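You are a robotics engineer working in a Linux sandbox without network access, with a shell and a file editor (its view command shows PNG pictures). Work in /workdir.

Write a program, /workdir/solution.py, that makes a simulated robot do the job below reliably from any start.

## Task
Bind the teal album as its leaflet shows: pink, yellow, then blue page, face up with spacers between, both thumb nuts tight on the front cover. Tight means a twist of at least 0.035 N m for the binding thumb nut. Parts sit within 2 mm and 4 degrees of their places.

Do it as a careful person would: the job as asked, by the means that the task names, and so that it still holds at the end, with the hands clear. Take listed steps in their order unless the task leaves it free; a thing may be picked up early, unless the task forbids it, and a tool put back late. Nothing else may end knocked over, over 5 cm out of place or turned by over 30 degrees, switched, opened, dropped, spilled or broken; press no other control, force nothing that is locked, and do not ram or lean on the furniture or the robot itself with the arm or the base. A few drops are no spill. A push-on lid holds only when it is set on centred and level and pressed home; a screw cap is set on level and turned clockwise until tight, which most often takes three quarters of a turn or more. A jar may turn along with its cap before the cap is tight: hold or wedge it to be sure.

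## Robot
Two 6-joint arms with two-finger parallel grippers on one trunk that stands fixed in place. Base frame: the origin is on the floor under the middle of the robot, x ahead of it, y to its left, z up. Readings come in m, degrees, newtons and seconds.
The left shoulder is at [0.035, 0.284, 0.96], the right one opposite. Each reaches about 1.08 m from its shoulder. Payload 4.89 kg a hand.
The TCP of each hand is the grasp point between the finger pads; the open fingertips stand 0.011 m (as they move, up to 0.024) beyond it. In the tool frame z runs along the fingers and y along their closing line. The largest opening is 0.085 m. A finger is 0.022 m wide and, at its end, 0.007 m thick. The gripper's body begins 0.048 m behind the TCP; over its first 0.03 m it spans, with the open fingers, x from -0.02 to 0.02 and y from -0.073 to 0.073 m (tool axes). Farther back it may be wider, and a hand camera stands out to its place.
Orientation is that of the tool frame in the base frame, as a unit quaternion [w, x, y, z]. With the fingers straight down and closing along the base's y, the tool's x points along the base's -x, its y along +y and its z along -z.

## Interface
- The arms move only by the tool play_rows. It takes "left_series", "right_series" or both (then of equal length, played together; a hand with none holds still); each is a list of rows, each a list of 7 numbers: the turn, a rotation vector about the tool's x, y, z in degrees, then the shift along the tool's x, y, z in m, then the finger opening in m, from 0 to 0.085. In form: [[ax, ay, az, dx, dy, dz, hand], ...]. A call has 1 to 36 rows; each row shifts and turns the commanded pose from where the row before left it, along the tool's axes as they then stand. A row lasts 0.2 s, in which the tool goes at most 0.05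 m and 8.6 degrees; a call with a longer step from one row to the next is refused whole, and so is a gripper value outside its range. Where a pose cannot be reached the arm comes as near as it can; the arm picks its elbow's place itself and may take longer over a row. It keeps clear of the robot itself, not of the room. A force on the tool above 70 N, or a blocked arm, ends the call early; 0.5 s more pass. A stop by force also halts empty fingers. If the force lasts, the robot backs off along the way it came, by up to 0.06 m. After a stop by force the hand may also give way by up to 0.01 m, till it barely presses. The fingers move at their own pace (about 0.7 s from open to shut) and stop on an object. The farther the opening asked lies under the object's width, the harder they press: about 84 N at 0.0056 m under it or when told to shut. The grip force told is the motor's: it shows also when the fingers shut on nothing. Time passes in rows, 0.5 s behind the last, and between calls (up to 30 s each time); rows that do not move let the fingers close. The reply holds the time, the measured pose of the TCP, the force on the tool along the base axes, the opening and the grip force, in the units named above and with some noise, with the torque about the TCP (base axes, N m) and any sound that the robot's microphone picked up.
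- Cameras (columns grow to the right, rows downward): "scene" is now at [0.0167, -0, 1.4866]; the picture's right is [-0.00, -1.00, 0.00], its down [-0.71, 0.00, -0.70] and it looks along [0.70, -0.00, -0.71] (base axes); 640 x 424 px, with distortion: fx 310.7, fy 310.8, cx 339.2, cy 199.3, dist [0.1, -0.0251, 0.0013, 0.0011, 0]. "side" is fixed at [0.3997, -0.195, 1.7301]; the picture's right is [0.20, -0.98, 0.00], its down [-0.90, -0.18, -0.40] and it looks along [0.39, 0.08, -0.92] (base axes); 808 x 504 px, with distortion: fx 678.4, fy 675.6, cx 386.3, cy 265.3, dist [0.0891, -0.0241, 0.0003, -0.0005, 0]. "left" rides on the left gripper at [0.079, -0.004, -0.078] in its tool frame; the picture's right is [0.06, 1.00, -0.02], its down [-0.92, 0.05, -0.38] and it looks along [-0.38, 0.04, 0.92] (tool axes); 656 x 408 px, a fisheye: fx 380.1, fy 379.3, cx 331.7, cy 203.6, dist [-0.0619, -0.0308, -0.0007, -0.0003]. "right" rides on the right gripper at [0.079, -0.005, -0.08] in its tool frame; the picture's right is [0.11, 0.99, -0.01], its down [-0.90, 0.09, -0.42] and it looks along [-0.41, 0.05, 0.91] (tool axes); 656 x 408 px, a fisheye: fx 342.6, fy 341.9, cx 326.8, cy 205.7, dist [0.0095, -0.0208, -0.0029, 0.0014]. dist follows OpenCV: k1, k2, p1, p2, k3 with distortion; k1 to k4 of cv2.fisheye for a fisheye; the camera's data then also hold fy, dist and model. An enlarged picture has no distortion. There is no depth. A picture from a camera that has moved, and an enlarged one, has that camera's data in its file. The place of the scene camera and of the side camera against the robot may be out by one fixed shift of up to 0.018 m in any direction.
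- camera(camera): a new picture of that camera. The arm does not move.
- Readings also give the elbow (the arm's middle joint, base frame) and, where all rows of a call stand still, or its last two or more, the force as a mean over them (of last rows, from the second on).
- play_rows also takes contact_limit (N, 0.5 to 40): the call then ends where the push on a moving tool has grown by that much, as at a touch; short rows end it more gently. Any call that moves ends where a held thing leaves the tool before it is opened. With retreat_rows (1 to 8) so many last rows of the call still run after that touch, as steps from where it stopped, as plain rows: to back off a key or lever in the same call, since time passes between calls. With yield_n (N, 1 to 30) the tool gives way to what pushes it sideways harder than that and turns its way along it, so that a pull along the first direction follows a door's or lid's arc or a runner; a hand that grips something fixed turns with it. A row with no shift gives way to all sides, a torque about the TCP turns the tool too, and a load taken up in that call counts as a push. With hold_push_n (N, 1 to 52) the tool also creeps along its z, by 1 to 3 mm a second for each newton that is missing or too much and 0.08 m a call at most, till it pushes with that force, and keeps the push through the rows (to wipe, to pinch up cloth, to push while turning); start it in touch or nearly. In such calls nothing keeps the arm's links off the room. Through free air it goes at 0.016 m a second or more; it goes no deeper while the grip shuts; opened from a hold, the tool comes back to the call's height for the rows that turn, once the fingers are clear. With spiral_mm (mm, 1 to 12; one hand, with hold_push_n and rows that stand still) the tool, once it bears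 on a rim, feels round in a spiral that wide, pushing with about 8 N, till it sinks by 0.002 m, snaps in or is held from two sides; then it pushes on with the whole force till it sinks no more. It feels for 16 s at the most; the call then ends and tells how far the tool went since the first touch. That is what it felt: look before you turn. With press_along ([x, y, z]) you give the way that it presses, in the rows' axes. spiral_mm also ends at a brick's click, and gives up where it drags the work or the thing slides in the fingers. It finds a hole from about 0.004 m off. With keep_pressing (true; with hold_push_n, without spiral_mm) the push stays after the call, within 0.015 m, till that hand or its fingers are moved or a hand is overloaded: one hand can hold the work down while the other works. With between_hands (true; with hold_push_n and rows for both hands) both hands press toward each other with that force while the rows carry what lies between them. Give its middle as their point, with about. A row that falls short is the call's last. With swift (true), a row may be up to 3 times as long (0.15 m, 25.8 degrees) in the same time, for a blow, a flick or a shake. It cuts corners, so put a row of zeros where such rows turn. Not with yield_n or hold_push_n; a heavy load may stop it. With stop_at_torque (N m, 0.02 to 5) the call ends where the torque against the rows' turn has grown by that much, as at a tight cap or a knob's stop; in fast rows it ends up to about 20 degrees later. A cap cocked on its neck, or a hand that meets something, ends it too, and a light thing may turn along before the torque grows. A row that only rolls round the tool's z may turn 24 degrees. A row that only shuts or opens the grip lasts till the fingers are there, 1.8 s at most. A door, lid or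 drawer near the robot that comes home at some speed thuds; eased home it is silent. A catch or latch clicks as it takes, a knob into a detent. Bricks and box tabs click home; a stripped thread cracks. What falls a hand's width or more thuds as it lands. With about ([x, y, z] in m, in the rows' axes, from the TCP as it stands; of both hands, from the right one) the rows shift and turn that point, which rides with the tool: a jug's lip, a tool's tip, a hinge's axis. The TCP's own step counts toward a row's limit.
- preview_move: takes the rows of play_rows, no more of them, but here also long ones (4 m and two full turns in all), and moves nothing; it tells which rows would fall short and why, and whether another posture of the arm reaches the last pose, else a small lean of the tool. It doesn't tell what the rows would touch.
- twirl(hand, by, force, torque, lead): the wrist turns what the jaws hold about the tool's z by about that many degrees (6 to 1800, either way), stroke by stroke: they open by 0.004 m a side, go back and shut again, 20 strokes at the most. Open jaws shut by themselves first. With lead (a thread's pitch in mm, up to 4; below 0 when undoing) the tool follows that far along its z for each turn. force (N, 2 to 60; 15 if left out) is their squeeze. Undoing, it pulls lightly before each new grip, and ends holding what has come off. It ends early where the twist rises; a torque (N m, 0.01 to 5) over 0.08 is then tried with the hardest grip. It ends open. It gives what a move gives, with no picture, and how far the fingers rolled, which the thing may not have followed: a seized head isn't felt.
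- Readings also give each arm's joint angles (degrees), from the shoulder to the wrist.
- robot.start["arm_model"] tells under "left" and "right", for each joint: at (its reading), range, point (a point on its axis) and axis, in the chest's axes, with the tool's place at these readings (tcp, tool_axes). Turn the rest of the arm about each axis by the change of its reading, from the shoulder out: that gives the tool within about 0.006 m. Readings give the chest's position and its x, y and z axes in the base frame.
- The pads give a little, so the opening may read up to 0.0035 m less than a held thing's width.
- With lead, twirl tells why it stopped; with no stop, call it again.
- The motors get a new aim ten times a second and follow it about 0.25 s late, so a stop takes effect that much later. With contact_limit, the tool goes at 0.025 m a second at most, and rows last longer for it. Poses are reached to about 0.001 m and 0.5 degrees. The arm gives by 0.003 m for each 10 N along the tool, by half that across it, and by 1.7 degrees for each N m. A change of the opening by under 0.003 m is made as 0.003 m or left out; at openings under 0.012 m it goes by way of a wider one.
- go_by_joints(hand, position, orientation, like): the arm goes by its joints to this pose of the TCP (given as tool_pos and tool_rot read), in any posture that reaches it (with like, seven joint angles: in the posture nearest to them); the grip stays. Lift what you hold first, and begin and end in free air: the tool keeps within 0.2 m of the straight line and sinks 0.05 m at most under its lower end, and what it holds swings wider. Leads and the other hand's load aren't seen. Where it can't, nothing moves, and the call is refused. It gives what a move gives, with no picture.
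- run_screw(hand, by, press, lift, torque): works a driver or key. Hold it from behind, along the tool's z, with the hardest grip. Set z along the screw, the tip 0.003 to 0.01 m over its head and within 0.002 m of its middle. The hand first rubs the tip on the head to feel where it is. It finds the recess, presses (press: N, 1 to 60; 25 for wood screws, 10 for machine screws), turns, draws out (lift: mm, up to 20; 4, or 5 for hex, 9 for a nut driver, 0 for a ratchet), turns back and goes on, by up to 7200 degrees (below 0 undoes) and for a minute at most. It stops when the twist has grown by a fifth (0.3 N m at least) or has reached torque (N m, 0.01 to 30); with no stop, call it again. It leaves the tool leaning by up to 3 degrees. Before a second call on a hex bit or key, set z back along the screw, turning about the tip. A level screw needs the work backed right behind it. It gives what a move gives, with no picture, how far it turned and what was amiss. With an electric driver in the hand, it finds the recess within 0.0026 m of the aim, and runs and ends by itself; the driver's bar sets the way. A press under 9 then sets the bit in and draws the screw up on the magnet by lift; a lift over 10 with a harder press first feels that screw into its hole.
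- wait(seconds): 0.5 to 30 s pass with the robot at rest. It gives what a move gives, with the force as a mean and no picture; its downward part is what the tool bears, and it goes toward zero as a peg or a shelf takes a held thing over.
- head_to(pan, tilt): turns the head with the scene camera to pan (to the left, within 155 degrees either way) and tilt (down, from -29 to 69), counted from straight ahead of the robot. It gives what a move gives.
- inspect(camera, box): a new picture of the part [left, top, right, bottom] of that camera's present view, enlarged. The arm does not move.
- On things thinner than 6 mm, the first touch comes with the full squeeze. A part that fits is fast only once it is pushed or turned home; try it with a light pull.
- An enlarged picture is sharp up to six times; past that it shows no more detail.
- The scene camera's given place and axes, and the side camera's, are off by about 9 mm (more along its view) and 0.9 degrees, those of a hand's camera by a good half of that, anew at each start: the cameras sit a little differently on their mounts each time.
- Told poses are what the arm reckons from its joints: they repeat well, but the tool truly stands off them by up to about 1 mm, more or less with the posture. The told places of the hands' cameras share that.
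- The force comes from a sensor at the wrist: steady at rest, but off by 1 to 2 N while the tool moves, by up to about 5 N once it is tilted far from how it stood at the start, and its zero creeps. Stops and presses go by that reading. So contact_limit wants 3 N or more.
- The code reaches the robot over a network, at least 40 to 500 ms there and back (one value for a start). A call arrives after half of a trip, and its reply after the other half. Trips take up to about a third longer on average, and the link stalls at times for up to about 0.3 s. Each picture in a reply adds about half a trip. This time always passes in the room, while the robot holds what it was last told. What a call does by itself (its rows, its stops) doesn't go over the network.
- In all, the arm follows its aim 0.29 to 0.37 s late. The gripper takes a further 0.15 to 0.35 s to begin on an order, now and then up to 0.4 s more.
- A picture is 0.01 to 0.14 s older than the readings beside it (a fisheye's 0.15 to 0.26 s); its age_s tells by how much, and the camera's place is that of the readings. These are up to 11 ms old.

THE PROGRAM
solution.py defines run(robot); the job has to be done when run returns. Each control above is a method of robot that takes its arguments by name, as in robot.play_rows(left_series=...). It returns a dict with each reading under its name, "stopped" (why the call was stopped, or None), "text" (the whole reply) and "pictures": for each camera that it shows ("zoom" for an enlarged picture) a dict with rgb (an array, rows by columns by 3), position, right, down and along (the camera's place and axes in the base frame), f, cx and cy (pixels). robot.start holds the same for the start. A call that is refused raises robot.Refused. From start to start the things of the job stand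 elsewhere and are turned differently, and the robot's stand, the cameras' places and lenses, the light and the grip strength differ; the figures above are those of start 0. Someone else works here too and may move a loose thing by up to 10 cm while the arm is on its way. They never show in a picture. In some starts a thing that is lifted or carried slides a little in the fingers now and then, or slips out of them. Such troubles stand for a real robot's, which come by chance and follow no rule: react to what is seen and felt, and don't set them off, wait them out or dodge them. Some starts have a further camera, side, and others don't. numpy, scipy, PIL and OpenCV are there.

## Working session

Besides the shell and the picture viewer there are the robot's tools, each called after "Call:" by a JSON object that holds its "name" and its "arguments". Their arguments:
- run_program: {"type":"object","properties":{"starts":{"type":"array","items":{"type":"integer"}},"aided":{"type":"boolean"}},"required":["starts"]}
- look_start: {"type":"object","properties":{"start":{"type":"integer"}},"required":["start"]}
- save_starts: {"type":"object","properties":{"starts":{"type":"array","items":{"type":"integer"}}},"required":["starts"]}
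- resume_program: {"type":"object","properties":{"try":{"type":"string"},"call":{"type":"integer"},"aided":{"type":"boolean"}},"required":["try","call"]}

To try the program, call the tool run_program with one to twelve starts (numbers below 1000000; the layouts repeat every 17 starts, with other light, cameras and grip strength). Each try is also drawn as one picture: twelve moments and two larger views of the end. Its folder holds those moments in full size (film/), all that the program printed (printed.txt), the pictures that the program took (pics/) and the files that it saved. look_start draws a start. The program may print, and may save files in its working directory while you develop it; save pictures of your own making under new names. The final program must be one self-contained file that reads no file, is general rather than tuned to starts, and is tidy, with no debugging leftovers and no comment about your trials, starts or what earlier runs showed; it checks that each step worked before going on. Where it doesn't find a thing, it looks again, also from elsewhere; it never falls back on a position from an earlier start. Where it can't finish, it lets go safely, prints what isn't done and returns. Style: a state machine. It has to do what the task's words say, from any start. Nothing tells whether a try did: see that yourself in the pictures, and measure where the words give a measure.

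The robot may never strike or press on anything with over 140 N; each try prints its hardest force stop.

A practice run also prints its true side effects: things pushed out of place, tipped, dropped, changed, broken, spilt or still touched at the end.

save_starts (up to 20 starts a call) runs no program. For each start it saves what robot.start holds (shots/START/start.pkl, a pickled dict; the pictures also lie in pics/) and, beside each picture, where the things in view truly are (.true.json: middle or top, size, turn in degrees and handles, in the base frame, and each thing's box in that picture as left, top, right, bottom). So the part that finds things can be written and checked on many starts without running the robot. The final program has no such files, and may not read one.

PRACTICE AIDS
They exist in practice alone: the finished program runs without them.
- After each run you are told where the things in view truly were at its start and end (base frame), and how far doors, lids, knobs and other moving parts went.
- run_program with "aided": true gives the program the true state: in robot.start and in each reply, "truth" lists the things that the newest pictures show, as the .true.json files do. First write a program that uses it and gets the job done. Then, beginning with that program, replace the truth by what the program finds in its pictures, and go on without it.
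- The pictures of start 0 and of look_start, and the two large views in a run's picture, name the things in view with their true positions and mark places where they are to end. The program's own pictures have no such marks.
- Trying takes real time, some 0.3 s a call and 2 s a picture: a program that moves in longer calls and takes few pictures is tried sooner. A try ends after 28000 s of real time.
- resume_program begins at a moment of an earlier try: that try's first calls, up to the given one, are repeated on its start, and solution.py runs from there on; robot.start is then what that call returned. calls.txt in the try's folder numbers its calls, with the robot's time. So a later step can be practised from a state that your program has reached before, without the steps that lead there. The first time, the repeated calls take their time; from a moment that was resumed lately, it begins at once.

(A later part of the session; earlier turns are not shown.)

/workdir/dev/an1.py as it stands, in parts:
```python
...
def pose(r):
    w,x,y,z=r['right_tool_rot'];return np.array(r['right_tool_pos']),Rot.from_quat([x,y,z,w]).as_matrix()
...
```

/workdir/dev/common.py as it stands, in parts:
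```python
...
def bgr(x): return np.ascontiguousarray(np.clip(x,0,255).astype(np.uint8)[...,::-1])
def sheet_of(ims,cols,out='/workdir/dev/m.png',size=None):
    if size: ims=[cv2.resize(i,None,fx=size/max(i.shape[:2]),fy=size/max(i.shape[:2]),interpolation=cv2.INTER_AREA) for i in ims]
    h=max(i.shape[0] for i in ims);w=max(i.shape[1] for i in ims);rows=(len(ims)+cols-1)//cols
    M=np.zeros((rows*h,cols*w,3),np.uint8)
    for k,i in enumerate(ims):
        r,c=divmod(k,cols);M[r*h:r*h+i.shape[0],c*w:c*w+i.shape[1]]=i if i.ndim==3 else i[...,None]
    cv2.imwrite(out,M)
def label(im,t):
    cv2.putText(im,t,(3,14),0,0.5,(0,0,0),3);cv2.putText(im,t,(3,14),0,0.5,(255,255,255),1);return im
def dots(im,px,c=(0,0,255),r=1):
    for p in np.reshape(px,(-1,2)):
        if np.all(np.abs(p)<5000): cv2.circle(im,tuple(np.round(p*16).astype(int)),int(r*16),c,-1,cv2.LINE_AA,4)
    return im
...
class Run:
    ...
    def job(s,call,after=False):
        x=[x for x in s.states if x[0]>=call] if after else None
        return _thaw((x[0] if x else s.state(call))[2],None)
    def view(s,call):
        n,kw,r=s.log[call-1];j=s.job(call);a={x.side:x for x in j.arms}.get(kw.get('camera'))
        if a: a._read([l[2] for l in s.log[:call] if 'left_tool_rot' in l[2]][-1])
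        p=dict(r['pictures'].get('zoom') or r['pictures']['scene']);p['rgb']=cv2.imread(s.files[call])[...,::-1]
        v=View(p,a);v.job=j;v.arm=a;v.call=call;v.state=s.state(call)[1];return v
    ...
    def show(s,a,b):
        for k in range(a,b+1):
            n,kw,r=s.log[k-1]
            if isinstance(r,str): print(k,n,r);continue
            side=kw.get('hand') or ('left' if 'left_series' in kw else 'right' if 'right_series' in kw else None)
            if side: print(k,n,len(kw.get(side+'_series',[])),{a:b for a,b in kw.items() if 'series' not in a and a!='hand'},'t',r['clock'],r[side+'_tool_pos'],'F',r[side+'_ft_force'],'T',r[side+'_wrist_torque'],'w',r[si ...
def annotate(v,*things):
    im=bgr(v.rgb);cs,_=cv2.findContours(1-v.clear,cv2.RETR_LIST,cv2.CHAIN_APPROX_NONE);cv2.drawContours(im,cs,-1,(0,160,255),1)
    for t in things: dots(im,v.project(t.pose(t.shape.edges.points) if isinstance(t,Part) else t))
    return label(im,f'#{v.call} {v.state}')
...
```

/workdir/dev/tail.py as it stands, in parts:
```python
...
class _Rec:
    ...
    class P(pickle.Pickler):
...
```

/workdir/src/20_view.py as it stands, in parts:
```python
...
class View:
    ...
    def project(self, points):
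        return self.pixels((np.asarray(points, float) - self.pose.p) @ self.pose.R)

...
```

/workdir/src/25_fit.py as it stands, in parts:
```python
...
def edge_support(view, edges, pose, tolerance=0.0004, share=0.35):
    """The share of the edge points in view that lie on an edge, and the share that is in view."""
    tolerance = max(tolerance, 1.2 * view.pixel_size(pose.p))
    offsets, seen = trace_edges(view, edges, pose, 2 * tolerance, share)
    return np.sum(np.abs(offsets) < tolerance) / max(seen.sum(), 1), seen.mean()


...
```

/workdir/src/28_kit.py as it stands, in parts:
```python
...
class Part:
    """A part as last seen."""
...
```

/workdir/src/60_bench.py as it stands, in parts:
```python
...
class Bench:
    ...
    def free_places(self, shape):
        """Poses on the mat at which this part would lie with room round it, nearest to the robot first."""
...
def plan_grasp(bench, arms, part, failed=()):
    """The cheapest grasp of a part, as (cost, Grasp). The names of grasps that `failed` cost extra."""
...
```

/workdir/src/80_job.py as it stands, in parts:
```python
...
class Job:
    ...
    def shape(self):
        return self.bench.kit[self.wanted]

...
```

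```bash
cd /workdir/runs; ls -d 022*; ls 022_start33 022_start30 2>&1 | head; grep -H nudge 022_*/notes.txt; for s in 24; do echo == $s; grep -n -A45 -m1 "ALIGN thumb" 022_start$s/notes.txt | cut -c1-190; done
```

```text
022_start12
022_start17
022_start20
022_start21
022_start22
022_start24
022_start26
022_start29
022_start30
022_start31
022_start32
022_start33
022_start30:
pics
printed.txt
solution.py

022_start33:
pics
printed.txt
solution.py
022_start20/notes.txt:   > nudge right lean 45 turn 80 way [-86.   3.   0.]
022_start20/notes.txt:   > nudge right lean 25 turn 60 way [-55. -37.   0.]
022_start22/notes.txt:   > nudge right lean 25 turn 0 way [-5.  5.  0.]
022_start22/notes.txt:   > nudge right lean 55 turn 60 way [-20. -64.   0.]
022_start24/notes.txt:   > nudge right lean 35 turn 0 way [-4. -5.  0.]
022_start29/notes.txt:   > nudge right lean 25 turn 12 way [1. 7. 0.]
022_start32/notes.txt:   > nudge right lean 0 turn 27 way [11.  6.  0.]
== 24
90:#286 t640 cpu33 ALIGN thumb nut left w15.1 F[-0.3  0.7  0. ] hold [-0.5  0.1 15.8] tilt 0.1
91-   > held 1.0
92-#288 t643 cpu33 MOUNT thumb nut left w15.1 F[-0.21  0.33  0.82] hold [-0.4  0.1 15.9] tilt 0.1 album [689.  119.5 743.2] -37.7
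93-   #290 stopped in row 8 (left hand): the force on the tool changed by as much as was asked; the commanded pos
94-   > rub 0.001 2.6
95-   > rub 0.0016 2.5
96-   > MOUNT, thumb nut: it is caught on the posts
97-#298 t669 cpu33 RECOVER thumb nut left w15.1 F[-0.16 -0.02  3.7 ] hold [-0.4  0.1 15.9] tilt 0.0
98-#300 t672 cpu33 ALIGN thumb nut left w15.1 F[-0.1  0.  -0.5] hold [-0.4  0.1 15.9] tilt 0.0
99-   > held 1.0
100-   > held 1.0
101-   > held 1.0
102-#306 t678 cpu34 RELOCATE thumb nut left w15.1 F[-0.58  0.61 -0.92] hold [-0.3  0.  15.8] tilt 0.2
103-   > RELOCATE, thumb nut: the album is nowhere to be seen
104-#312 t690 cpu35 RECOVER thumb nut left w15.1 F[ 0.44  0.68 -0.28] hold [-0.3  0.  15.8] tilt 0.2
105-#313 t692 cpu35 ALIGN thumb nut left w15.1 F[ 0.59  0.78 -0.17] hold [-0.3  0.  15.8] tilt 0.2
106-   > held 1.0
107-   > held 1.0
108-   > held 1.0
109-#319 t700 cpu36 RELOCATE thumb nut left w15.1 F[-0.31  0.38 -0.27] hold [-0.7  0.  16.2] tilt 0.2
110-   > RELOCATE, thumb nut: the album is nowhere to be seen
111-#325 t712 cpu37 RECOVER thumb nut left w15.1 F[ 0.43  0.79 -0.25] hold [-0.7  0.  16.2] tilt 0.2
112-#326 t714 cpu37 ALIGN thumb nut left w15.1 F[ 0.49  0.81 -0.24] hold [-0.7  0.  16.2] tilt 0.2
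113-   > held 1.0
114-   > held 1.0
115-   > held 1.0
116-#332 t722 cpu38 RELOCATE thumb nut left w15.1 F[-0.43  0.32  0.05] hold [-1.   0.  16.5] tilt 0.3
117-   > RELOCATE, thumb nut: the album is nowhere to be seen
118-#338 t734 cpu39 RECOVER thumb nut left w15.1 F[0.35 0.27 0.2 ] hold [-1.   0.  16.5] tilt 0.3
119-#339 t736 cpu39 ALIGN thumb nut left w15.1 F[0.43 0.62 0.17] hold [-1.   0.  16.5] tilt 0.3
120-   > held 1.0
121-   > held 1.0
122-   > held 1.0
123-#345 t744 cpu40 RELOCATE thumb nut left w15.1 F[0.09 1.03 0.09] hold [-1.1  0.  16.6] tilt 0.5
124-   > RELOCATE, thumb nut: the album is nowhere to be seen
125-#351 t757 cpu41 RECOVER thumb nut left w15.1 F[-0.12  1.19 -0.32] hold [-1.1  0.  16.6] tilt 0.5
126-#352 t758 cpu41 ALIGN thumb nut left w15.1 F[-0.18  1.44 -0.29] hold [-1.1  0.  16.6] tilt 0.5
127-   > held 1.0
128-   > held 1.0
129-   > held 1.0
130-#358 t766 cpu42 RELOCATE thumb nut left w15.1 F[ 0.47  0.33 -0.38] hold [-0.9  0.  16.4] tilt 0.9
131-   > RELOCATE, thumb nut: the album is nowhere to be seen
132-#364 t779 cpu43 RECOVER thumb nut left w15.1 F[ 0.66  0.95 -0.13] hold [-0.9  0.  16.4] tilt 0.9
133-   > Not done: thumb nut, thumb nut
134-   #367 stopped in row 3 (left hand): the force on the tool changed by as much as was asked; the commanded pos
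```

```bash
cd /workdir/runs && echo == 32; grep -A40 -m1 "VERIFY pink" 022_start32/notes.txt | cut -c1-170; echo == 26; grep -A32 -m1 "VERIFY blue" 022_start26/notes.txt | cut -c1-170;  grep -A22 -m1 "ALIGN pink" 022_start26/notes.txt | cut -c1-170
```

```text
== 32
#199 t489 cpu30 VERIFY pink page right w35.5 F[ 0.1 -0.4 -0.5]
#201 t493 cpu31 CHOOSE spacer right w84.8 F[ 0.34 -0.24 -0.98]
#203 t498 cpu31 GRASP spacer right w84.8 F[ 0.25 -0.28  0.26]
#203 t498 cpu31 NUDGE spacer right w84.8 F[ 0.25 -0.28  0.26]
   > nudge right lean 0 turn 27 way [11.  6.  0.]
#210 t514 cpu33 CHOOSE spacer right w0.0 F[ 0.  -0.4 -0.6]
#212 t517 cpu34 GRASP spacer right w85.2 F[ 0.3  -0.18  0.18]
   > GRASP, spacer: it is no longer between the fingers
#214 t523 cpu34 RECOVER spacer right w26.0 F[ 1.11 -0.07 -0.89]
#216 t526 cpu34 CHOOSE spacer right w26.0 F[ 0.6  0.  -1.4]
#218 t532 cpu34 GRASP spacer right w85.2 F[ 0.33 -0.19  0.11]
   > GRASP, spacer: it is no longer between the fingers
#220 t537 cpu34 RECOVER spacer right w26.0 F[ 0.71 -0.04 -0.82]
#222 t541 cpu34 CHOOSE spacer right w26.0 F[ 0.7 -0.1 -1.2]
#224 t546 cpu35 GRASP spacer right w85.2 F[ 0.04 -0.27 -0.31]
#232 t562 cpu35 ALIGN spacer right w17.5 F[ 0.7  0.1 -1.1] hold [-14.4  -0.4  16.8] tilt 10.3
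   > held 0.97
#234 t567 cpu36 THREAD spacer right w17.5 F[ 0.45  0.23 -1.27] hold [-15.    0.1  18.3] tilt 9.4 album [593.8  -3.2 756.5] -48.4
   > rub 0.001 -0.5
   > rise [-0.3 -0.3] (np.float64(1.0), np.float64(0.44366197183098594))
   > rub 0.001 -0.5
   > rise [-0.2 -0.2] (np.float64(1.0), np.float64(0.44366197183098594))
   #244 stopped in row 13 (right hand): the force on the tool changed by as much as was asked; the commanded p
   > THREAD, spacer: it stuck 7 mm above its seat
#244 t595 cpu36 RECOVER spacer right w17.5 F[ 0.2 -0.2  0.6] hold [-15.    0.1  18.3] tilt 9.4
#246 t598 cpu36 ALIGN spacer right w17.5 F[ 0.9  0.2 -1.7] hold [-15.    0.1  18.3] tilt 9.4
   > held 0.95
#248 t600 cpu36 THREAD spacer right w17.5 F[ 0.47 -0.07 -1.31] hold [-15.1   0.   18.5] tilt 9.3 album [593.2  -3.4 756.4] -48.2
   > rub 0.001 -0.1
   > rise [-0.4 -0.2] (np.float64(1.0), np.float64(0.4507042253521127))
   > rub 0.001 -0.2
   > rise [-0.3 -0.2] (np.float64(1.0), np.float64(0.44366197183098594))
   #258 stopped in row 12 (right hand): the force on the tool changed by as much as was asked; the commanded p
   > THREAD, spacer: it stuck 7 mm above its seat
#258 t628 cpu36 RECOVER spacer right w17.5 F[0.4 0.  0.2] hold [-15.1   0.   18.5] tilt 9.3
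#260 t631 cpu36 ALIGN spacer right w17.5 F[ 0.5 -0.1 -1.8] hold [-15.1   0.   18.5] tilt 9.3
   > held 0.98
#262 t634 cpu37 THREAD spacer right w17.5 F[ 0.2  -0.03 -1.05] hold [-14.7   0.1  18. ] tilt 9.0 album [592.7  -3.3 756.6] -48.5
   > rub 0.001 0.3
   > rise [-0.9 -0.5] (np.float64(0.9841269841269841), np.float64(0.44366197183098594))
   > rub 0.001 0.1
== 26
#233 t552 cpu31 VERIFY blue page left w31.6 F[-0.1  0.3  0.3]
#235 t555 cpu32 CHOOSE spacer left w85.2 F[-0.59  0.34  0.03]
#238 t568 cpu32 GRASP spacer right w84.8 F[-0.85 -0.14 -0.8 ]
#246 t582 cpu32 ALIGN spacer right w16.8 F[-0.3  0.2 -0.8] hold [-9.   0.2 21.7] tilt 10.0
   > held 0.83
#248 t586 cpu33 THREAD spacer right w16.8 F[-0.33  0.   -0.33] hold [-10.6  -0.1  23.9] tilt 8.8 album [669.5 116.4 740.8] -40.7
   > rub 0.001 2.4
   > rise [1.3 1.1] (np.float64(0.9821428571428571), np.float64(0.4117647058823529))
   #255 stopped in row 2 (right hand): the force on the tool changed by as much as was asked; the commanded po
   > THREAD, spacer: the arm stopped (stopped in row 2 (right hand): the force on the tool changed by as much as was asked; the commanded pose now lies on the row's line,
#255 t602 cpu33 RECOVER spacer right w16.3 F[-0.1 -0.2  0.3] hold [-10.6  -0.1  23.9] tilt 8.8
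#257 t605 cpu33 ALIGN spacer right w16.3 F[ 0.  -0.2 -0.5] hold [-10.6  -0.1  23.9] tilt 8.8
   > held 0.87
#259 t607 cpu34 THREAD spacer right w16.3 F[-0.18 -0.48 -0.15] hold [-10.7  -0.1  23.9] tilt 8.7 album [669.6 116.8 740.9] -40.9
   > rub 0.001 1.7
   > rise [1.3 1.1] (np.float64(0.9285714285714286), np.float64(0.4117647058823529))
   #266 stopped in row 2 (right hand): the force on the tool changed by as much as was asked; the commanded po
   > THREAD, spacer: the arm stopped (stopped in row 2 (right hand): the force on the tool changed by as much as was asked; the commanded pose now lies on the row's line,
#266 t624 cpu34 RECOVER spacer right w16.3 F[ 0.2 -0.3  0.3] hold [-10.7  -0.1  23.9] tilt 8.7
#268 t626 cpu34 ALIGN spacer right w16.3 F[ 0.2 -0.2 -0.8] hold [-10.7  -0.1  23.9] tilt 8.7
   > held 0.82
#270 t629 cpu34 THREAD spacer right w16.3 F[ 0.13 -0.28 -0.03] hold [-10.7  -0.1  23.9] tilt 8.7 album [669.6 117.2 740.8] -41.0
   > rub 0.001 2.3
   > rise [1.4 1.1] (np.float64(0.9285714285714286), np.float64(0.4117647058823529))
   #277 stopped in row 2 (right hand): the force on the tool changed by as much as was asked; the commanded po
   > THREAD, spacer: the arm stopped (stopped in row 2 (right hand): the force on the tool changed by as much as was asked; the commanded pose now lies on the row's line,
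#277 t645 cpu34 RECOVER spacer right w16.3 F[ 0.  -0.3  0.8] hold [-10.7  -0.1  23.9] tilt 8.7
#279 t648 cpu34 ALIGN spacer right w16.3 F[-0.2 -0.2 -0.6] hold [-10.7  -0.1  23.9] tilt 8.7
   > held 0.86
#281 t650 cpu35 THREAD spacer right w16.3 F[ 0.18 -0.19 -0.16] hold [-10.7  -0.1  24. ] tilt 8.7 album [669.9 117.7 740.8] -41.2
   > rub 0.001 2.6
   > rub 0.0016 2.6
   > THREAD, spacer: it is caught on the posts
#94 t235 cpu22 ALIGN pink page right w25.6 F[ 0.3 -0.1 -0.6] hold [53.4  0.2 24.2] tilt 0.1
   > held 1.0
#97 t238 cpu23 THREAD pink page right w25.6 F[ 0.28 -0.44 -0.1 ] hold [53.5 -0.3 24.4] tilt 0.4 album [670.9 117.7 740.7] -40.8
   > rub 0.001 0.2
   > rise [ 0.  -0.2] (np.float64(1.0), np.float64(0.5742574257425742))
   > rub 0.001 -0.1
   > rise [ 0.  -0.2] (np.float64(1.0), np.float64(0.5742574257425742))
   #107 stopped in row 10 (right hand): the force on the tool changed by as much as was asked; the commanded p
   > THREAD, pink page: it stuck 13 mm above its seat
#107 t264 cpu23 RECOVER pink page right w25.6 F[ 0.8 -0.3  1.3] hold [53.5 -0.3 24.4] tilt 0.4
#109 t268 cpu23 ALIGN pink page right w25.6 F[ 0.4 -0.4 -0.3] hold [53.5 -0.3 24.4] tilt 0.4
   > held 1.0
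#112 t270 cpu24 THREAD pink page right w25.6 F[ 0.24 -0.43  0.03] hold [53.5 -0.2 24.5] tilt 0.3 album [671.2 117.7 740.6] -40.6
   > rub 0.001 0.3
   > rise [0.3 0.5] (np.float64(1.0), np.float64(0.5742574257425742))
   > rub 0.001 0.1
   > rise [0.3 0.5] (np.float64(1.0), np.float64(0.5742574257425742))
#124 t301 cpu24 VERIFY pink page right w34.3 F[ 0.4 -0.2 -0.6]
#126 t306 cpu25 CHOOSE spacer right w84.8 F[-0.09 -0.37 -0.34]
#129 t318 cpu25 GRASP spacer left w85.2 F[0.23 0.59 0.52]
#137 t332 cpu25 ALIGN spacer left w16.8 F[-0.1  0.2  0.2] hold [ 0.7 -0.3 18.1] tilt 0.3
   > held 0.95
#139 t338 cpu26 THREAD spacer left w16.8 F[-0.7   0.43  0.57] hold [ 0.8 -0.2 18.9] tilt 3.3 album [671.6 117.8 740.6] -40.8
```

```bash
cd /workdir/dev && cat ../runs/022_start33/printed.txt | head; ls ../runs/022_start33/pics | wc -l; ls ../runs/022_start30/pics | wc -l;  ls ../runs/022_start17/pics | wc -l; sed -n 1,200p ../runs/022_start32/notes.txt | grep -B100 -m1 "VERIFY pink" | grep -v "rub\|rise" | cut -c1-150 | tail -62; python3 - <<'E'
from common import *
ims=[]
for n,cs in (('022_start32',(234,248,243)),('022_start26',(240,248,254)),('022_start24',(288,302,308))):
    r=Run(n)
    for c in cs:
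        c=max(x for x in r.files if x<=c)
        v=r.view(c); j=v.job; T=[j.bench.album(j.bench.kit.tips)]
        if j.hold: T.append(Part(j.shape,v.tool@j.hold))
        ims.append(annotate(v,*T))
sheet_of(ims,3,size=500)
E
```

```text
ALIGN, spacer: the arm stopped (stopped in row 7 (right hand): the held thing left the tool; the commanded pose is now the measured one)
ALIGN, blue page: the arm stopped (stopped in row 6 (left hand): the held thing left the tool; the commanded pose is now the measured one)
CHOOSE, spacer: it is not where it was seen
MOUNT, thumb nut: it is caught on the posts
SET_DOWN, thumb nut: there is no free place to set it down
194
188
182
#0 t0 cpu1 ORIENT spacer 
#4 t10 cpu1 CALIBRATE spacer 
#43 t86 cpu4 SURVEY spacer right w85.2 F[ 0.25 -0.21  0.37] album [595.8  -2.2 756.3] -48.1
#51 t126 cpu22 CHOOSE spacer right w85.2 F[ 0.41  0.15 -0.32]
#54 t142 cpu22 GRASP spacer left w85.2 F[ 0.06  0.51 -0.48]
   > GRASP, spacer: it is no longer between the fingers
#56 t146 cpu22 RECOVER spacer left w25.2 F[ 0.36  0.68 -0.27]
#58 t149 cpu22 CHOOSE spacer left w25.2 F[ 0.2  0.2 -1.1]
   > CHOOSE, spacer: it is not where it was seen
#60 t153 cpu23 RECOVER spacer left w85.2 F[ 0.02  0.87 -0.82]
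#61 t155 cpu23 CHOOSE spacer left w85.2 F[ 0.02  0.99 -0.74]
#64 t166 cpu23 GRASP spacer right w85.2 F[ 0.31  0.04 -0.53]
#72 t180 cpu23 ALIGN spacer right w17.5 F[ 0.4  0.4 -0.7] hold [-0.3 -0.6 17.2] tilt 0.2
   #73 stopped in row 14 (right hand): the held thing left the tool; the commanded pose is now the measured on
   > ALIGN, spacer: the arm stopped (stopped in row 14 (right hand): the held thing left the tool; the commanded pose is now the measured one)
#73 t184 cpu23 RECOVER spacer right w0.0 F[ 0.5 -0.5 -0.1] hold [-0.3 -0.6 17.2] tilt 0.2
#75 t187 cpu23 CHOOSE spacer right w26.8 F[ 0.42 -0.31 -0.11]
#78 t198 cpu23 GRASP spacer left w85.2 F[ 0.    0.34 -0.54]
#86 t214 cpu24 ALIGN spacer left w17.5 F[-0.4  0.4 -0.7] hold [-0.1 -0.4 17.2] tilt 0.2
   > held 1.0
#88 t217 cpu24 THREAD spacer left w17.5 F[-0.11  0.12 -0.79] hold [ 0.  -0.1 17.2] tilt 0.3 album [595.2  -2.3 756.5] -48.1
   #98 stopped in row 16 (left hand): the force on the tool changed by as much as was asked; the commanded pos
   > THREAD, spacer: it stuck 7 mm above its seat
#98 t245 cpu24 RECOVER spacer left w17.5 F[0.3 0.8 0.8] hold [ 0.  -0.1 17.2] tilt 0.3
#100 t248 cpu24 ALIGN spacer left w17.5 F[-0.5  0.6 -0.8] hold [ 0.  -0.1 17.2] tilt 0.3
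   > held 1.0
#102 t250 cpu25 THREAD spacer left w17.5 F[-0.47  0.66 -0.73] hold [ 0.1 -0.1 18.9] tilt 0.1 album [594.3  -2.5 756.5] -47.9
   #112 stopped in row 16 (left hand): the force on the tool changed by as much as was asked; the commanded po
   > THREAD, spacer: it stuck 7 mm above its seat
#112 t281 cpu25 RECOVER spacer left w17.5 F[-0.2  0.5  1. ] hold [ 0.1 -0.1 18.9] tilt 0.1
#114 t284 cpu25 ALIGN spacer left w17.5 F[-0.1  0.2 -1.3] hold [ 0.1 -0.1 18.9] tilt 0.1
   > held 0.99
#116 t286 cpu26 THREAD spacer left w17.5 F[ 0.05  0.8  -0.67] hold [ 0.  -0.1 20.9] tilt 0.3 album [594.8  -2.9 756.7] -48.1
   #126 stopped in row 16 (left hand): the force on the tool changed by as much as was asked; the commanded po
   > THREAD, spacer: it stuck 7 mm above its seat
#126 t315 cpu26 RECOVER spacer left w17.5 F[0.5 0.5 0.8] hold [ 0.  -0.1 20.9] tilt 0.3
#128 t318 cpu26 ALIGN spacer left w17.5 F[-0.9  0.8 -0.9] hold [ 0.  -0.1 20.9] tilt 0.3
   > held 0.99
#130 t320 cpu26 THREAD spacer left w17.5 F[ 0.16  0.72 -0.28] hold [ 0.  -0.1 20.9] tilt 0.1 album [594.5  -3.  756.8] -48.2
   #140 stopped in row 17 (left hand): the force on the tool changed by as much as was asked; the commanded po
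   > THREAD, spacer: it stuck 7 mm above its seat
#140 t349 cpu26 RECOVER spacer left w17.5 F[0.1 0.5 0.4] hold [ 0.  -0.1 20.9] tilt 0.1
#142 t352 cpu26 ALIGN spacer left w17.5 F[ 0.3  1.1 -0.8] hold [ 0.  -0.1 20.9] tilt 0.1
   > held 1.0
#144 t355 cpu27 THREAD spacer left w17.5 F[-0.26  0.25 -0.35] hold [ 0.  -0.1 20.9] tilt 0.2 album [594.4  -2.9 756.7] -48.1
   #154 stopped in row 16 (left hand): the force on the tool changed by as much as was asked; the commanded po
   > THREAD, spacer: it stuck 7 mm above its seat
#154 t383 cpu27 RECOVER spacer left w17.5 F[0.2 0.1 0.8] hold [ 0.  -0.1 20.9] tilt 0.2
#156 t386 cpu27 ALIGN spacer left w17.5 F[ 0.   0.9 -0.7] hold [ 0.  -0.1 20.9] tilt 0.2
   > held 1.0
#158 t389 cpu28 THREAD spacer left w17.5 F[ 0.03  0.16 -0.41] hold [-0.  -0.1 20.9] tilt 0.2 album [593.7  -3.2 756.6] -48.3
   #168 stopped in row 10 (left hand): the held thing left the tool; the commanded pose is now the measured on
   > THREAD, spacer: it stuck 16 mm above its seat
#168 t416 cpu28 RECOVER spacer left w0.0 F[-0.6  0.2 -0.1] hold [-0.  -0.1 20.9] tilt 0.2
#171 t421 cpu28 VERIFY spacer left w26.8 F[-0.4  0.2 -0.5]
#173 t426 cpu29 CHOOSE pink page left w85.2 F[-0.21  0.67 -0.34]
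#176 t439 cpu29 GRASP pink page right w84.8 F[ 0.46  0.29 -0.4 ]
#184 t455 cpu29 ALIGN pink page right w27.1 F[ 0.1  0.3 -0.4] hold [56.4  0.4 24.6] tilt 0.1
   > held 1.0
#187 t458 cpu30 THREAD pink page right w27.1 F[ 0.29 -0.17 -0.12] hold [56.6  0.  24.5] tilt 0.1 album [594.   -3.2 756.5] -48.4
#199 t489 cpu30 VERIFY pink page right w35.5 F[ 0.1 -0.4 -0.5]
```

View /workdir/dev/m.png

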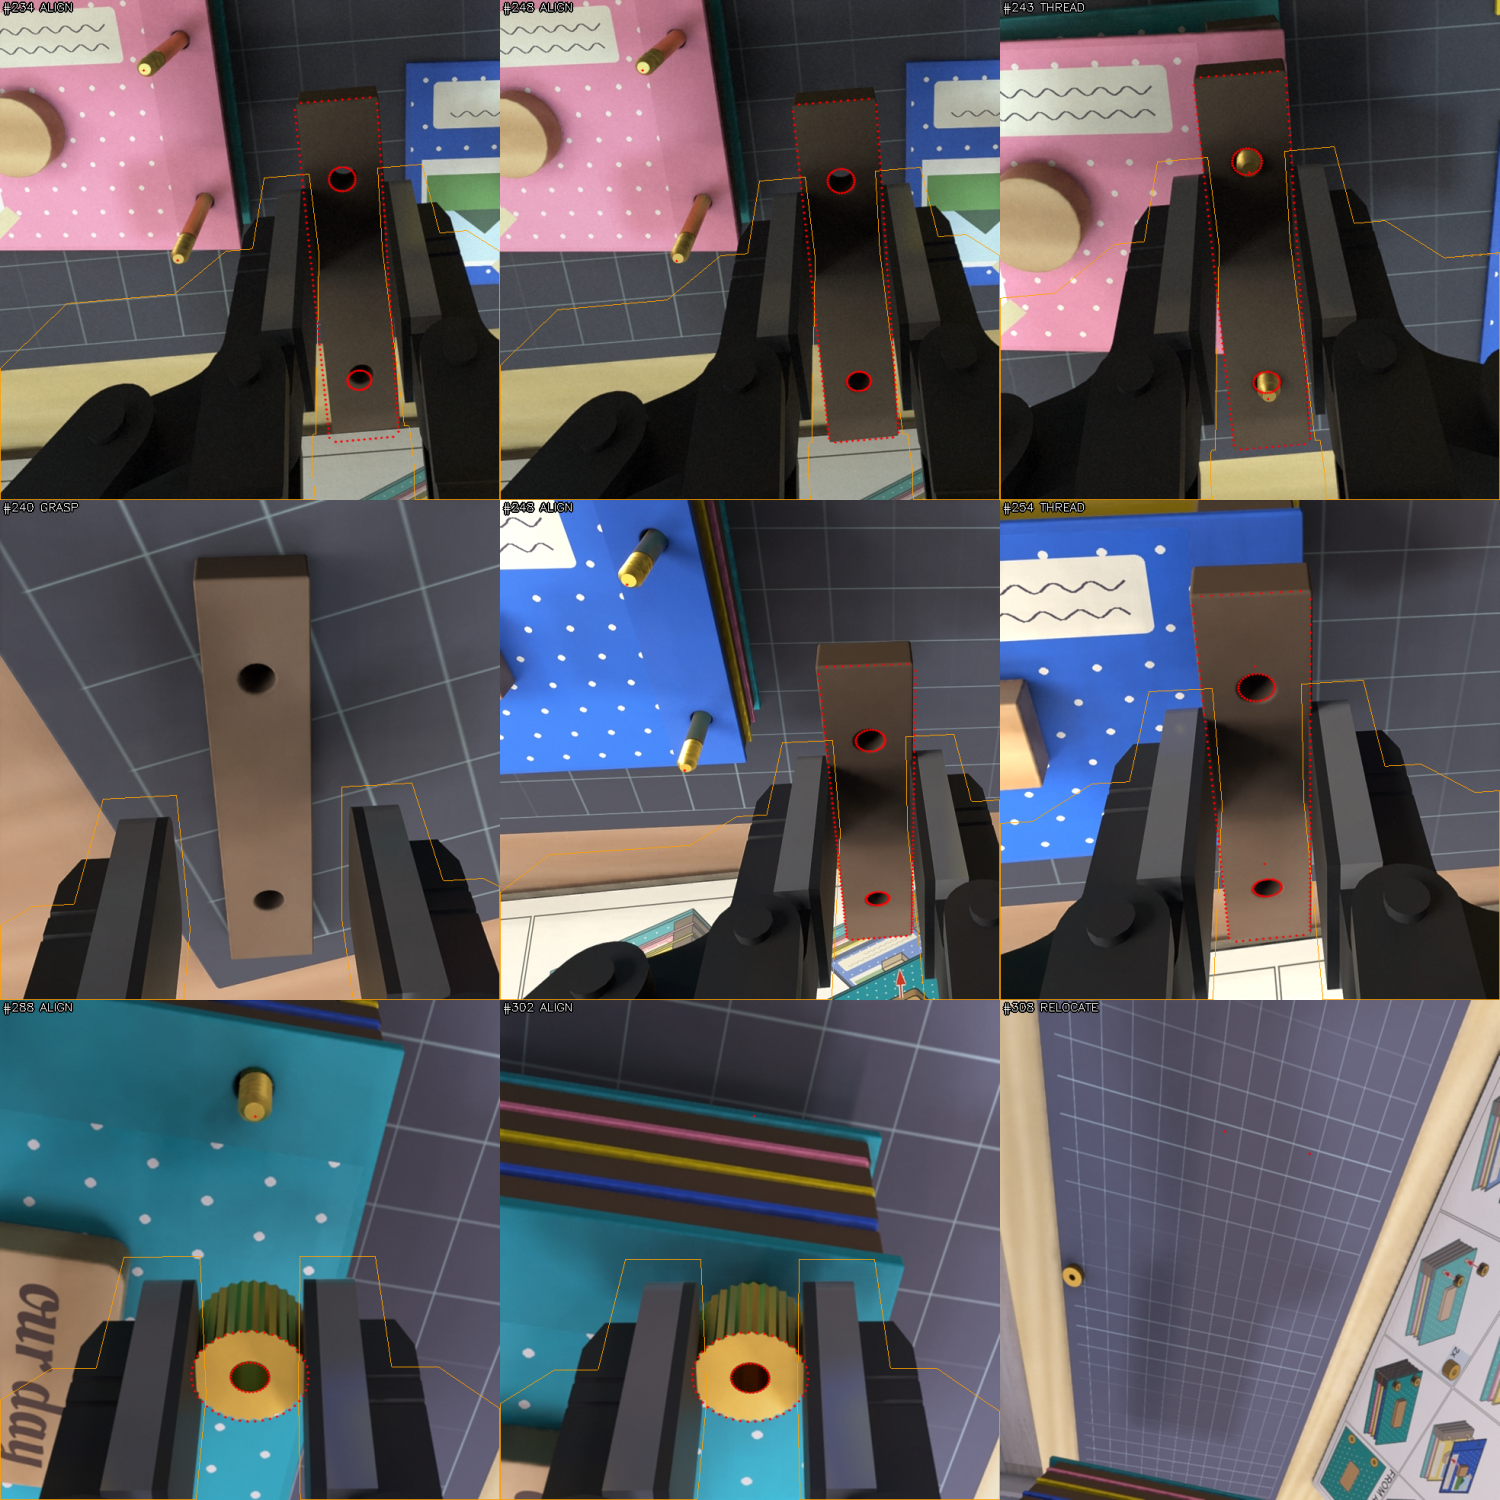

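```bash
cd /workdir/runs && for d in 022_*; do echo $d $(ls $d/pics | wc -l) $(ls -t --full-time $d/pics | sed -n 2p | awk '{print $7,$9}') $(ls -tr --full-time $d/pics | sed -n 2p | awk '{print $7}'); done; cat 022_start17/printed.txt 022_start30/printed.txt; for d in 022_*/notes.txt; do echo $d; grep -A6 "MOUNT thumb" $d | grep "rub\|mount\|rise\|caught" | cut -c5-40 | tr '\n' ';'; echo; done; cd ../dev; python3 - <<'E'
from common import *
r=Run('022_start24'); r.show(289,300)
E
```

```text
022_start12 176 00:00:00.000000000 000_left.json 00:00:00.000000000
022_start17 182 00:00:00.000000000 000_left.json 00:00:00.000000000
022_start20 180 00:00:00.000000000 000_left.json 00:00:00.000000000
022_start21 184 00:00:00.000000000 000_left.json 00:00:00.000000000
022_start22 298 00:00:00.000000000 000_left.json 00:00:00.000000000
022_start24 226 00:00:00.000000000 000_left.json 00:00:00.000000000
022_start26 192 00:00:00.000000000 000_left.json 00:00:00.000000000
022_start29 186 00:00:00.000000000 000_left.json 00:00:00.000000000
022_start30 188 00:00:00.000000000 000_left.json 00:00:00.000000000
022_start31 188 00:00:00.000000000 000_left.json 00:00:00.000000000
022_start32 184 00:00:00.000000000 000_left.json 00:00:00.000000000
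022_start33 194 00:00:00.000000000 000_left.json 00:00:00.000000000
MOUNT, thumb nut: it is caught on the posts
SET_DOWN, thumb nut: there is no free place to set it down
MOUNT, thumb nut: it is caught on the posts
SET_DOWN, thumb nut: there is no free place to set it down
022_start12/notes.txt
 rub 0.001 0.1; rise [0.] (np.float64(1.0), np.floa; mount -2.9 tip -0.5; rub 0.001 -0.2; rise [1.5] (np.float64(1.0), np.flo; rub 0.0016 -0.4; rise [1.5] (np.float64(1.0), np.flo; MOUNT, thumb nut: it is caught on t; rub 0.001 -0.1; rise [0.] (np.float64(1.0), np.floa; mount -3.2 tip -1.8;
022_start20/notes.txt
 rub 0.001 -0.4; rise [-0.1] (np.float64(1.0), np.fl; mount -3.8 tip 0.3; rub 0.001 -0.0; rise [-0.1] (np.float64(0.956521739; mount -3.9 tip -0.5;
022_start21/notes.txt
 rub 0.001 -0.3; rise [-0.] (np.float64(1.0), np.flo; mount -3.8 tip -0.0; rub 0.001 -0.1; rise [0.1] (np.float64(1.0), np.flo; mount -3.9 tip -0.8;
022_start22/notes.txt
 rub 0.001 0.2; rise [-0.] (np.float64(1.0), np.flo; mount -3.5 tip -1.0; rub 0.001 -1.6; rise [-0.1] (np.float64(1.0), np.fl; mount -3.8 tip -0.2;
022_start24/notes.txt
 rub 0.001 2.6; rub 0.0016 2.5; MOUNT, thumb nut: it is caught on t;
022_start26/notes.txt

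022_start29/notes.txt
 rub 0.001 0.3; rise [0.1] (np.float64(1.0), np.flo; mount -3.0 tip -1.4; rub 0.001 -0.9; rise [-0.] (np.float64(1.0), np.flo; mount -3.3 tip -0.4;
022_start31/notes.txt
 rub 0.001 2.4; rise [-0.] (np.float64(0.9583333333; mount -2.4 tip 0.3; rub 0.001 2.3; rise [0.1] (np.float64(1.0), np.flo; mount -2.5 tip -1.0;
022_start32/notes.txt

289 play_rows 5 {} t 645.0 [0.7076, 0.1451, 0.8215] F [-0.2, 0.5, 0.6] T [-0.05, -0.03, 0.01] w 0.0151 56.2 
290 play_rows 12 {'contact_limit': 3} t 647.1 [0.7077, 0.1451, 0.8176] F [-0.1, 0.6, 1.3] T [-0.08, 0.0, 0.01] w 0.0151 56.0 stopped in row 8 (left hand): the force on the tool changed 
291 play_rows 1 {} t 648.0 [0.7077, 0.1451, 0.8218] F [0.2, 0.5, 1.4] T [-0.08, 0.04, -0.01] w 0.0151 56.0 
292 play_rows 2 {} t 649.2 [0.7054, 0.1408, 0.8273] F [0.5, 0.9, 0.7] T [-0.13, 0.07, 0.01] w 0.0151 56.0 
293 play_rows 2 {} t 650.3 [0.7044, 0.1406, 0.8251] F [0.6, 0.5, 0.6] T [-0.07, 0.08, 0.0] w 0.0151 55.6 
294 play_rows 4 {} t 651.9 [0.7053, 0.1408, 0.8208] F [0.4, 0.0, 1.1] T [0.0, 0.05, 0.02] w 0.0151 55.9 
295 play_rows 1 {'contact_limit': 6} t 652.8 [0.7047, 0.1405, 0.8185] F [0.2, 0.4, 1.0] T [-0.06, 0.03, 0.01] w 0.0151 55.7 
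296 play_rows 35 {} t 660.5 [0.705, 0.1407, 0.8155] F [1.2, -0.1, 3.7] T [-0.16, 0.0, 0.01] w 0.0151 55.7 
297 play_rows 2 {'contact_limit': 6} t 661.7 [0.705, 0.1404, 0.8181] F [-0.1, 0.5, -0.6] T [-0.04, 0.02, 0.0] w 0.0151 55.5 
298 play_rows 35 {} t 669.4 [0.7047, 0.1406, 0.8156] F [-0.2, -0.2, 3.7] T [-0.05, -0.01, 0.01] w 0.0151 55.8 
299 play_rows 3 {} t 670.8 [0.7047, 0.1406, 0.8156] F [-0.1, -0.1, 3.8] T [-0.06, -0.01, 0.01] w 0.0151 55.8 
300 play_rows 2 {} t 671.9 [0.7046, 0.1409, 0.8305] F [-0.1, 0.0, -0.5] T [0.04, -0.01, -0.01] w 0.0151 56.0 
```

```bash
cd /workdir/dev && python3 - <<'E'
from common import *
r=Run('022_start26'); r.show(241,256)
ims=[]
for c in (248,254,265):
    v=r.view(c); j=r.job(c,True); P=Part(j.shape,v.tool@j.hold)
    for h in P.pose(P.shape.holes):
        px=v.project(h).astype(int); im=annotate(v,P); x,y=px
        ims.append(cv2.resize(bgr(v.rgb)[max(0,y-70):y+70,x-70:x+70],None,fx=3,fy=3,interpolation=cv2.INTER_CUBIC))
        dots(ims[-1],(v.project(P.pose(P.shape.edges.points))-(x-70,max(0,y-70))+0.5)*3-0.5)
    print(c,j.hold.R.round(3).tolist(),j.hold.p,[edge_support(v,e,P.pose) for e in (P.shape.outline,*P.shape.rims)],v.size)
sheet_of(ims,4)
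E
```

```text
241 play_rows 2 {} t 572.7 [0.949, -0.0799, 0.7845] F [-0.6, -0.1, -0.2] T [0.03, -0.09, 0.02] w 0.0252 0.2 
242 play_rows 2 {} t 573.9 [0.9491, -0.08, 0.7808] F [-0.4, 0.2, 0.3] T [-0.02, -0.07, 0.02] w 0.0252 0.0 
243 play_rows 4 {} t 575.5 [0.949, -0.08, 0.7771] F [-0.1, -0.2, 0.1] T [0.05, -0.03, 0.02] w 0.0252 0.2 
244 play_rows 11 {'contact_limit': 4} t 578.5 [0.9492, -0.0801, 0.7648] F [-0.2, -0.1, 0.3] T [0.02, -0.03, 0.02] w 0.0252 0.2 
245 play_rows 4 {} t 580.7 [0.9492, -0.0801, 0.7648] F [0.0, -0.1, -0.3] T [0.04, -0.03, 0.02] w 0.0168 52.3 
246 play_rows 3 {} t 582.1 [0.9491, -0.0801, 0.7927] F [-0.3, 0.2, -0.8] T [-0.01, -0.07, 0.01] w 0.0168 51.7 
247 play_rows 16 {} t 586.1 [0.6403, 0.1533, 0.832] F [0.1, -0.2, -0.1] T [0.05, 0.01, 0.04] w 0.0168 51.5 
249 play_rows 5 {} t 588.8 [0.6605, 0.1046, 0.8264] F [-0.3, 0.6, -0.8] T [-0.06, -0.05, -0.01] w 0.0168 52.1 
250 play_rows 2 {} t 590.0 [0.6604, 0.1048, 0.8231] F [-0.3, 0.3, 0.0] T [-0.04, -0.04, 0.02] w 0.0168 52.5 
251 play_rows 4 {} t 591.7 [0.6604, 0.1057, 0.8211] F [-0.4, 0.0, -0.3] T [0.01, -0.08, 0.02] w 0.0168 51.0 
252 play_rows 2 {'contact_limit': 6} t 592.9 [0.6604, 0.1059, 0.8172] F [0.2, 0.2, 0.0] T [-0.02, 0.01, 0.03] w 0.0168 52.3 
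253 play_rows 35 {} t 600.7 [0.6603, 0.1054, 0.8141] F [-0.5, 0.1, 2.0] T [0.09, -0.12, 0.02] w 0.0163 51.7 
255 play_rows 2 {'contact_limit': 6} t 602.5 [0.6604, 0.1055, 0.8138] F [-0.1, -0.2, 0.3] T [0.05, -0.04, 0.02] w 0.0163 51.6 stopped in row 2 (right hand): the force on the tool changed
256 play_rows 3 {} t 603.9 [0.6605, 0.1056, 0.8142] F [-0.1, 0.5, 0.8] T [0.04, -0.1, 0.01] w 0.0163 51.5 
248 [[0.002, 0.988, -0.152], [1.0, 0.001, 0.02], [0.02, -0.152, -0.988]] [-0.0106 -0.0001  0.0239] [(np.float64(0.8225806451612904), np.float64(0.45588235294117646)), (np.float64(1.0), np.float64(1.0)), (np.float64(0.6875), np.float64(1.0))] [656 656]
254 [[0.002, 0.988, -0.152], [1.0, 0.001, 0.02], [0.02, -0.152, -0.988]] [-0.0106 -0.0001  0.0239] [(np.float64(0.7586206896551724), np.float64(0.4264705882352941)), (np.float64(1.0), np.float64(1.0)), (np.float64(0.71875), np.float64(1.0))] [656 656]
265 [[0.001, 0.988, -0.151], [1.0, 0.001, 0.01], [0.01, -0.151, -0.988]] [-0.0107 -0.0001  0.0239] [(np.float64(0.7931034482758621), np.float64(0.4264705882352941)), (np.float64(1.0), np.float64(1.0)), (np.float64(0.625), np.float64(1.0))] [656 656]
```

View /workdir/dev/m.png

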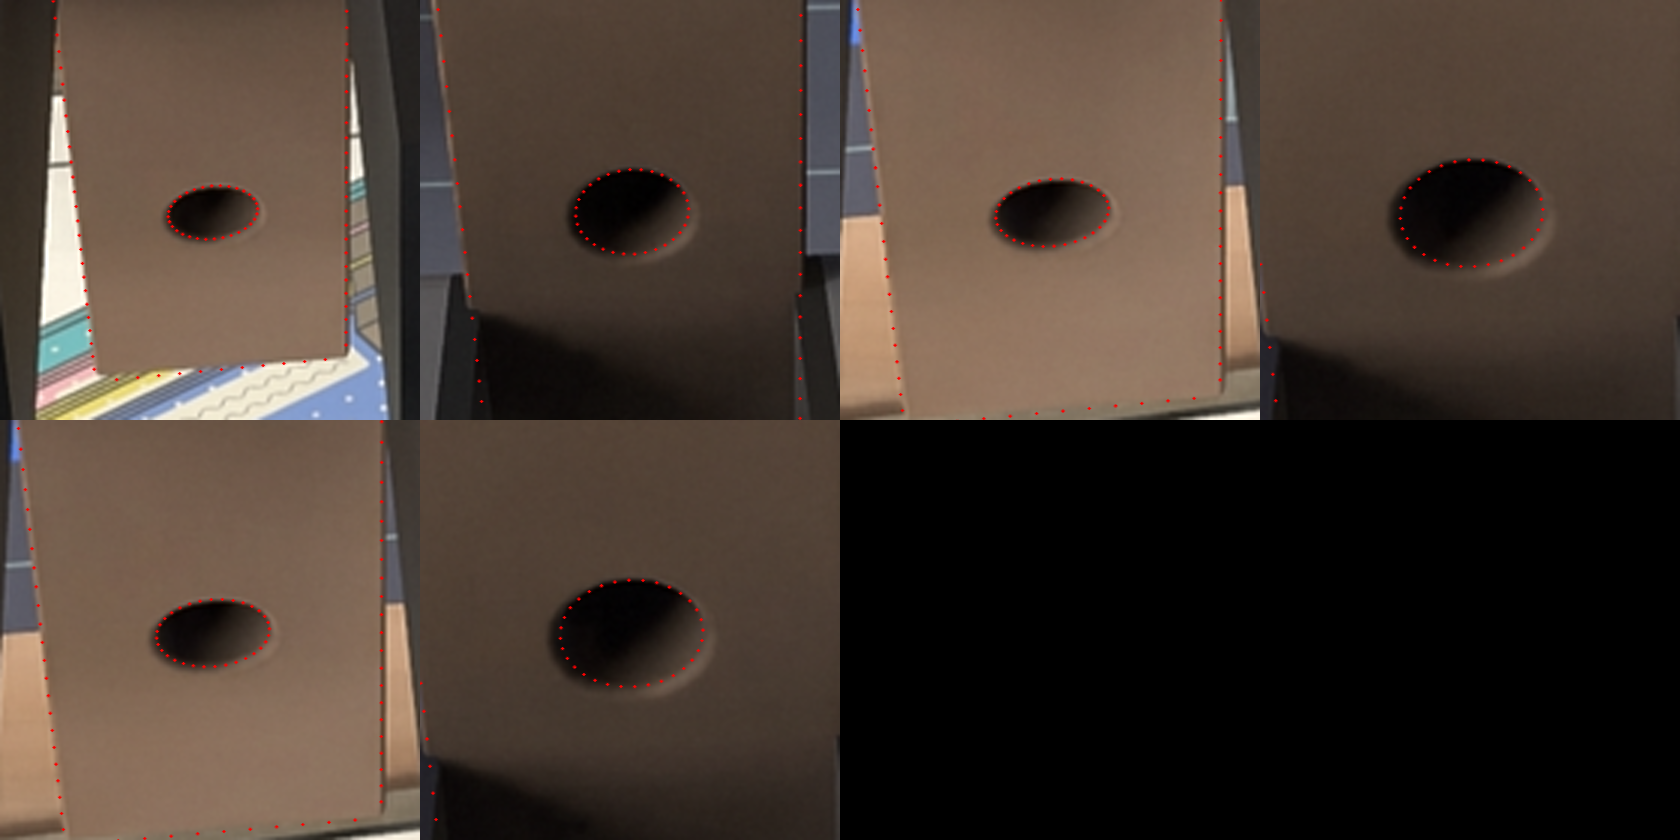

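```bash
cd /workdir/dev && python3 - <<'E'
from common import *
ims=[]
for n in (17,30,33):
    fs=sorted(glob.glob(f'/workdir/runs/022_start{n}/pics/*zoom*.png'),key=lambda f:int(f.split('/')[-1].split('_')[0]))
    ims+=[label(cv2.imread(f),f'{n} '+f.split('/')[-1]) for f in fs[-5:]]
sheet_of(ims,5,size=330)
r=Run('022_start24'); j=r.job(289); b=j.bench; t=time.time()
P=list(b.free_places(j.shape)); print(len(P),time.time()-t); t=time.time()
print(plan_grasp(b,j.ready_arms,Part(j.shape,P[0]))[0],time.time()-t)
E
```

```text
840 0.34267711639404297
1.407814475822274 0.33370208740234375
```

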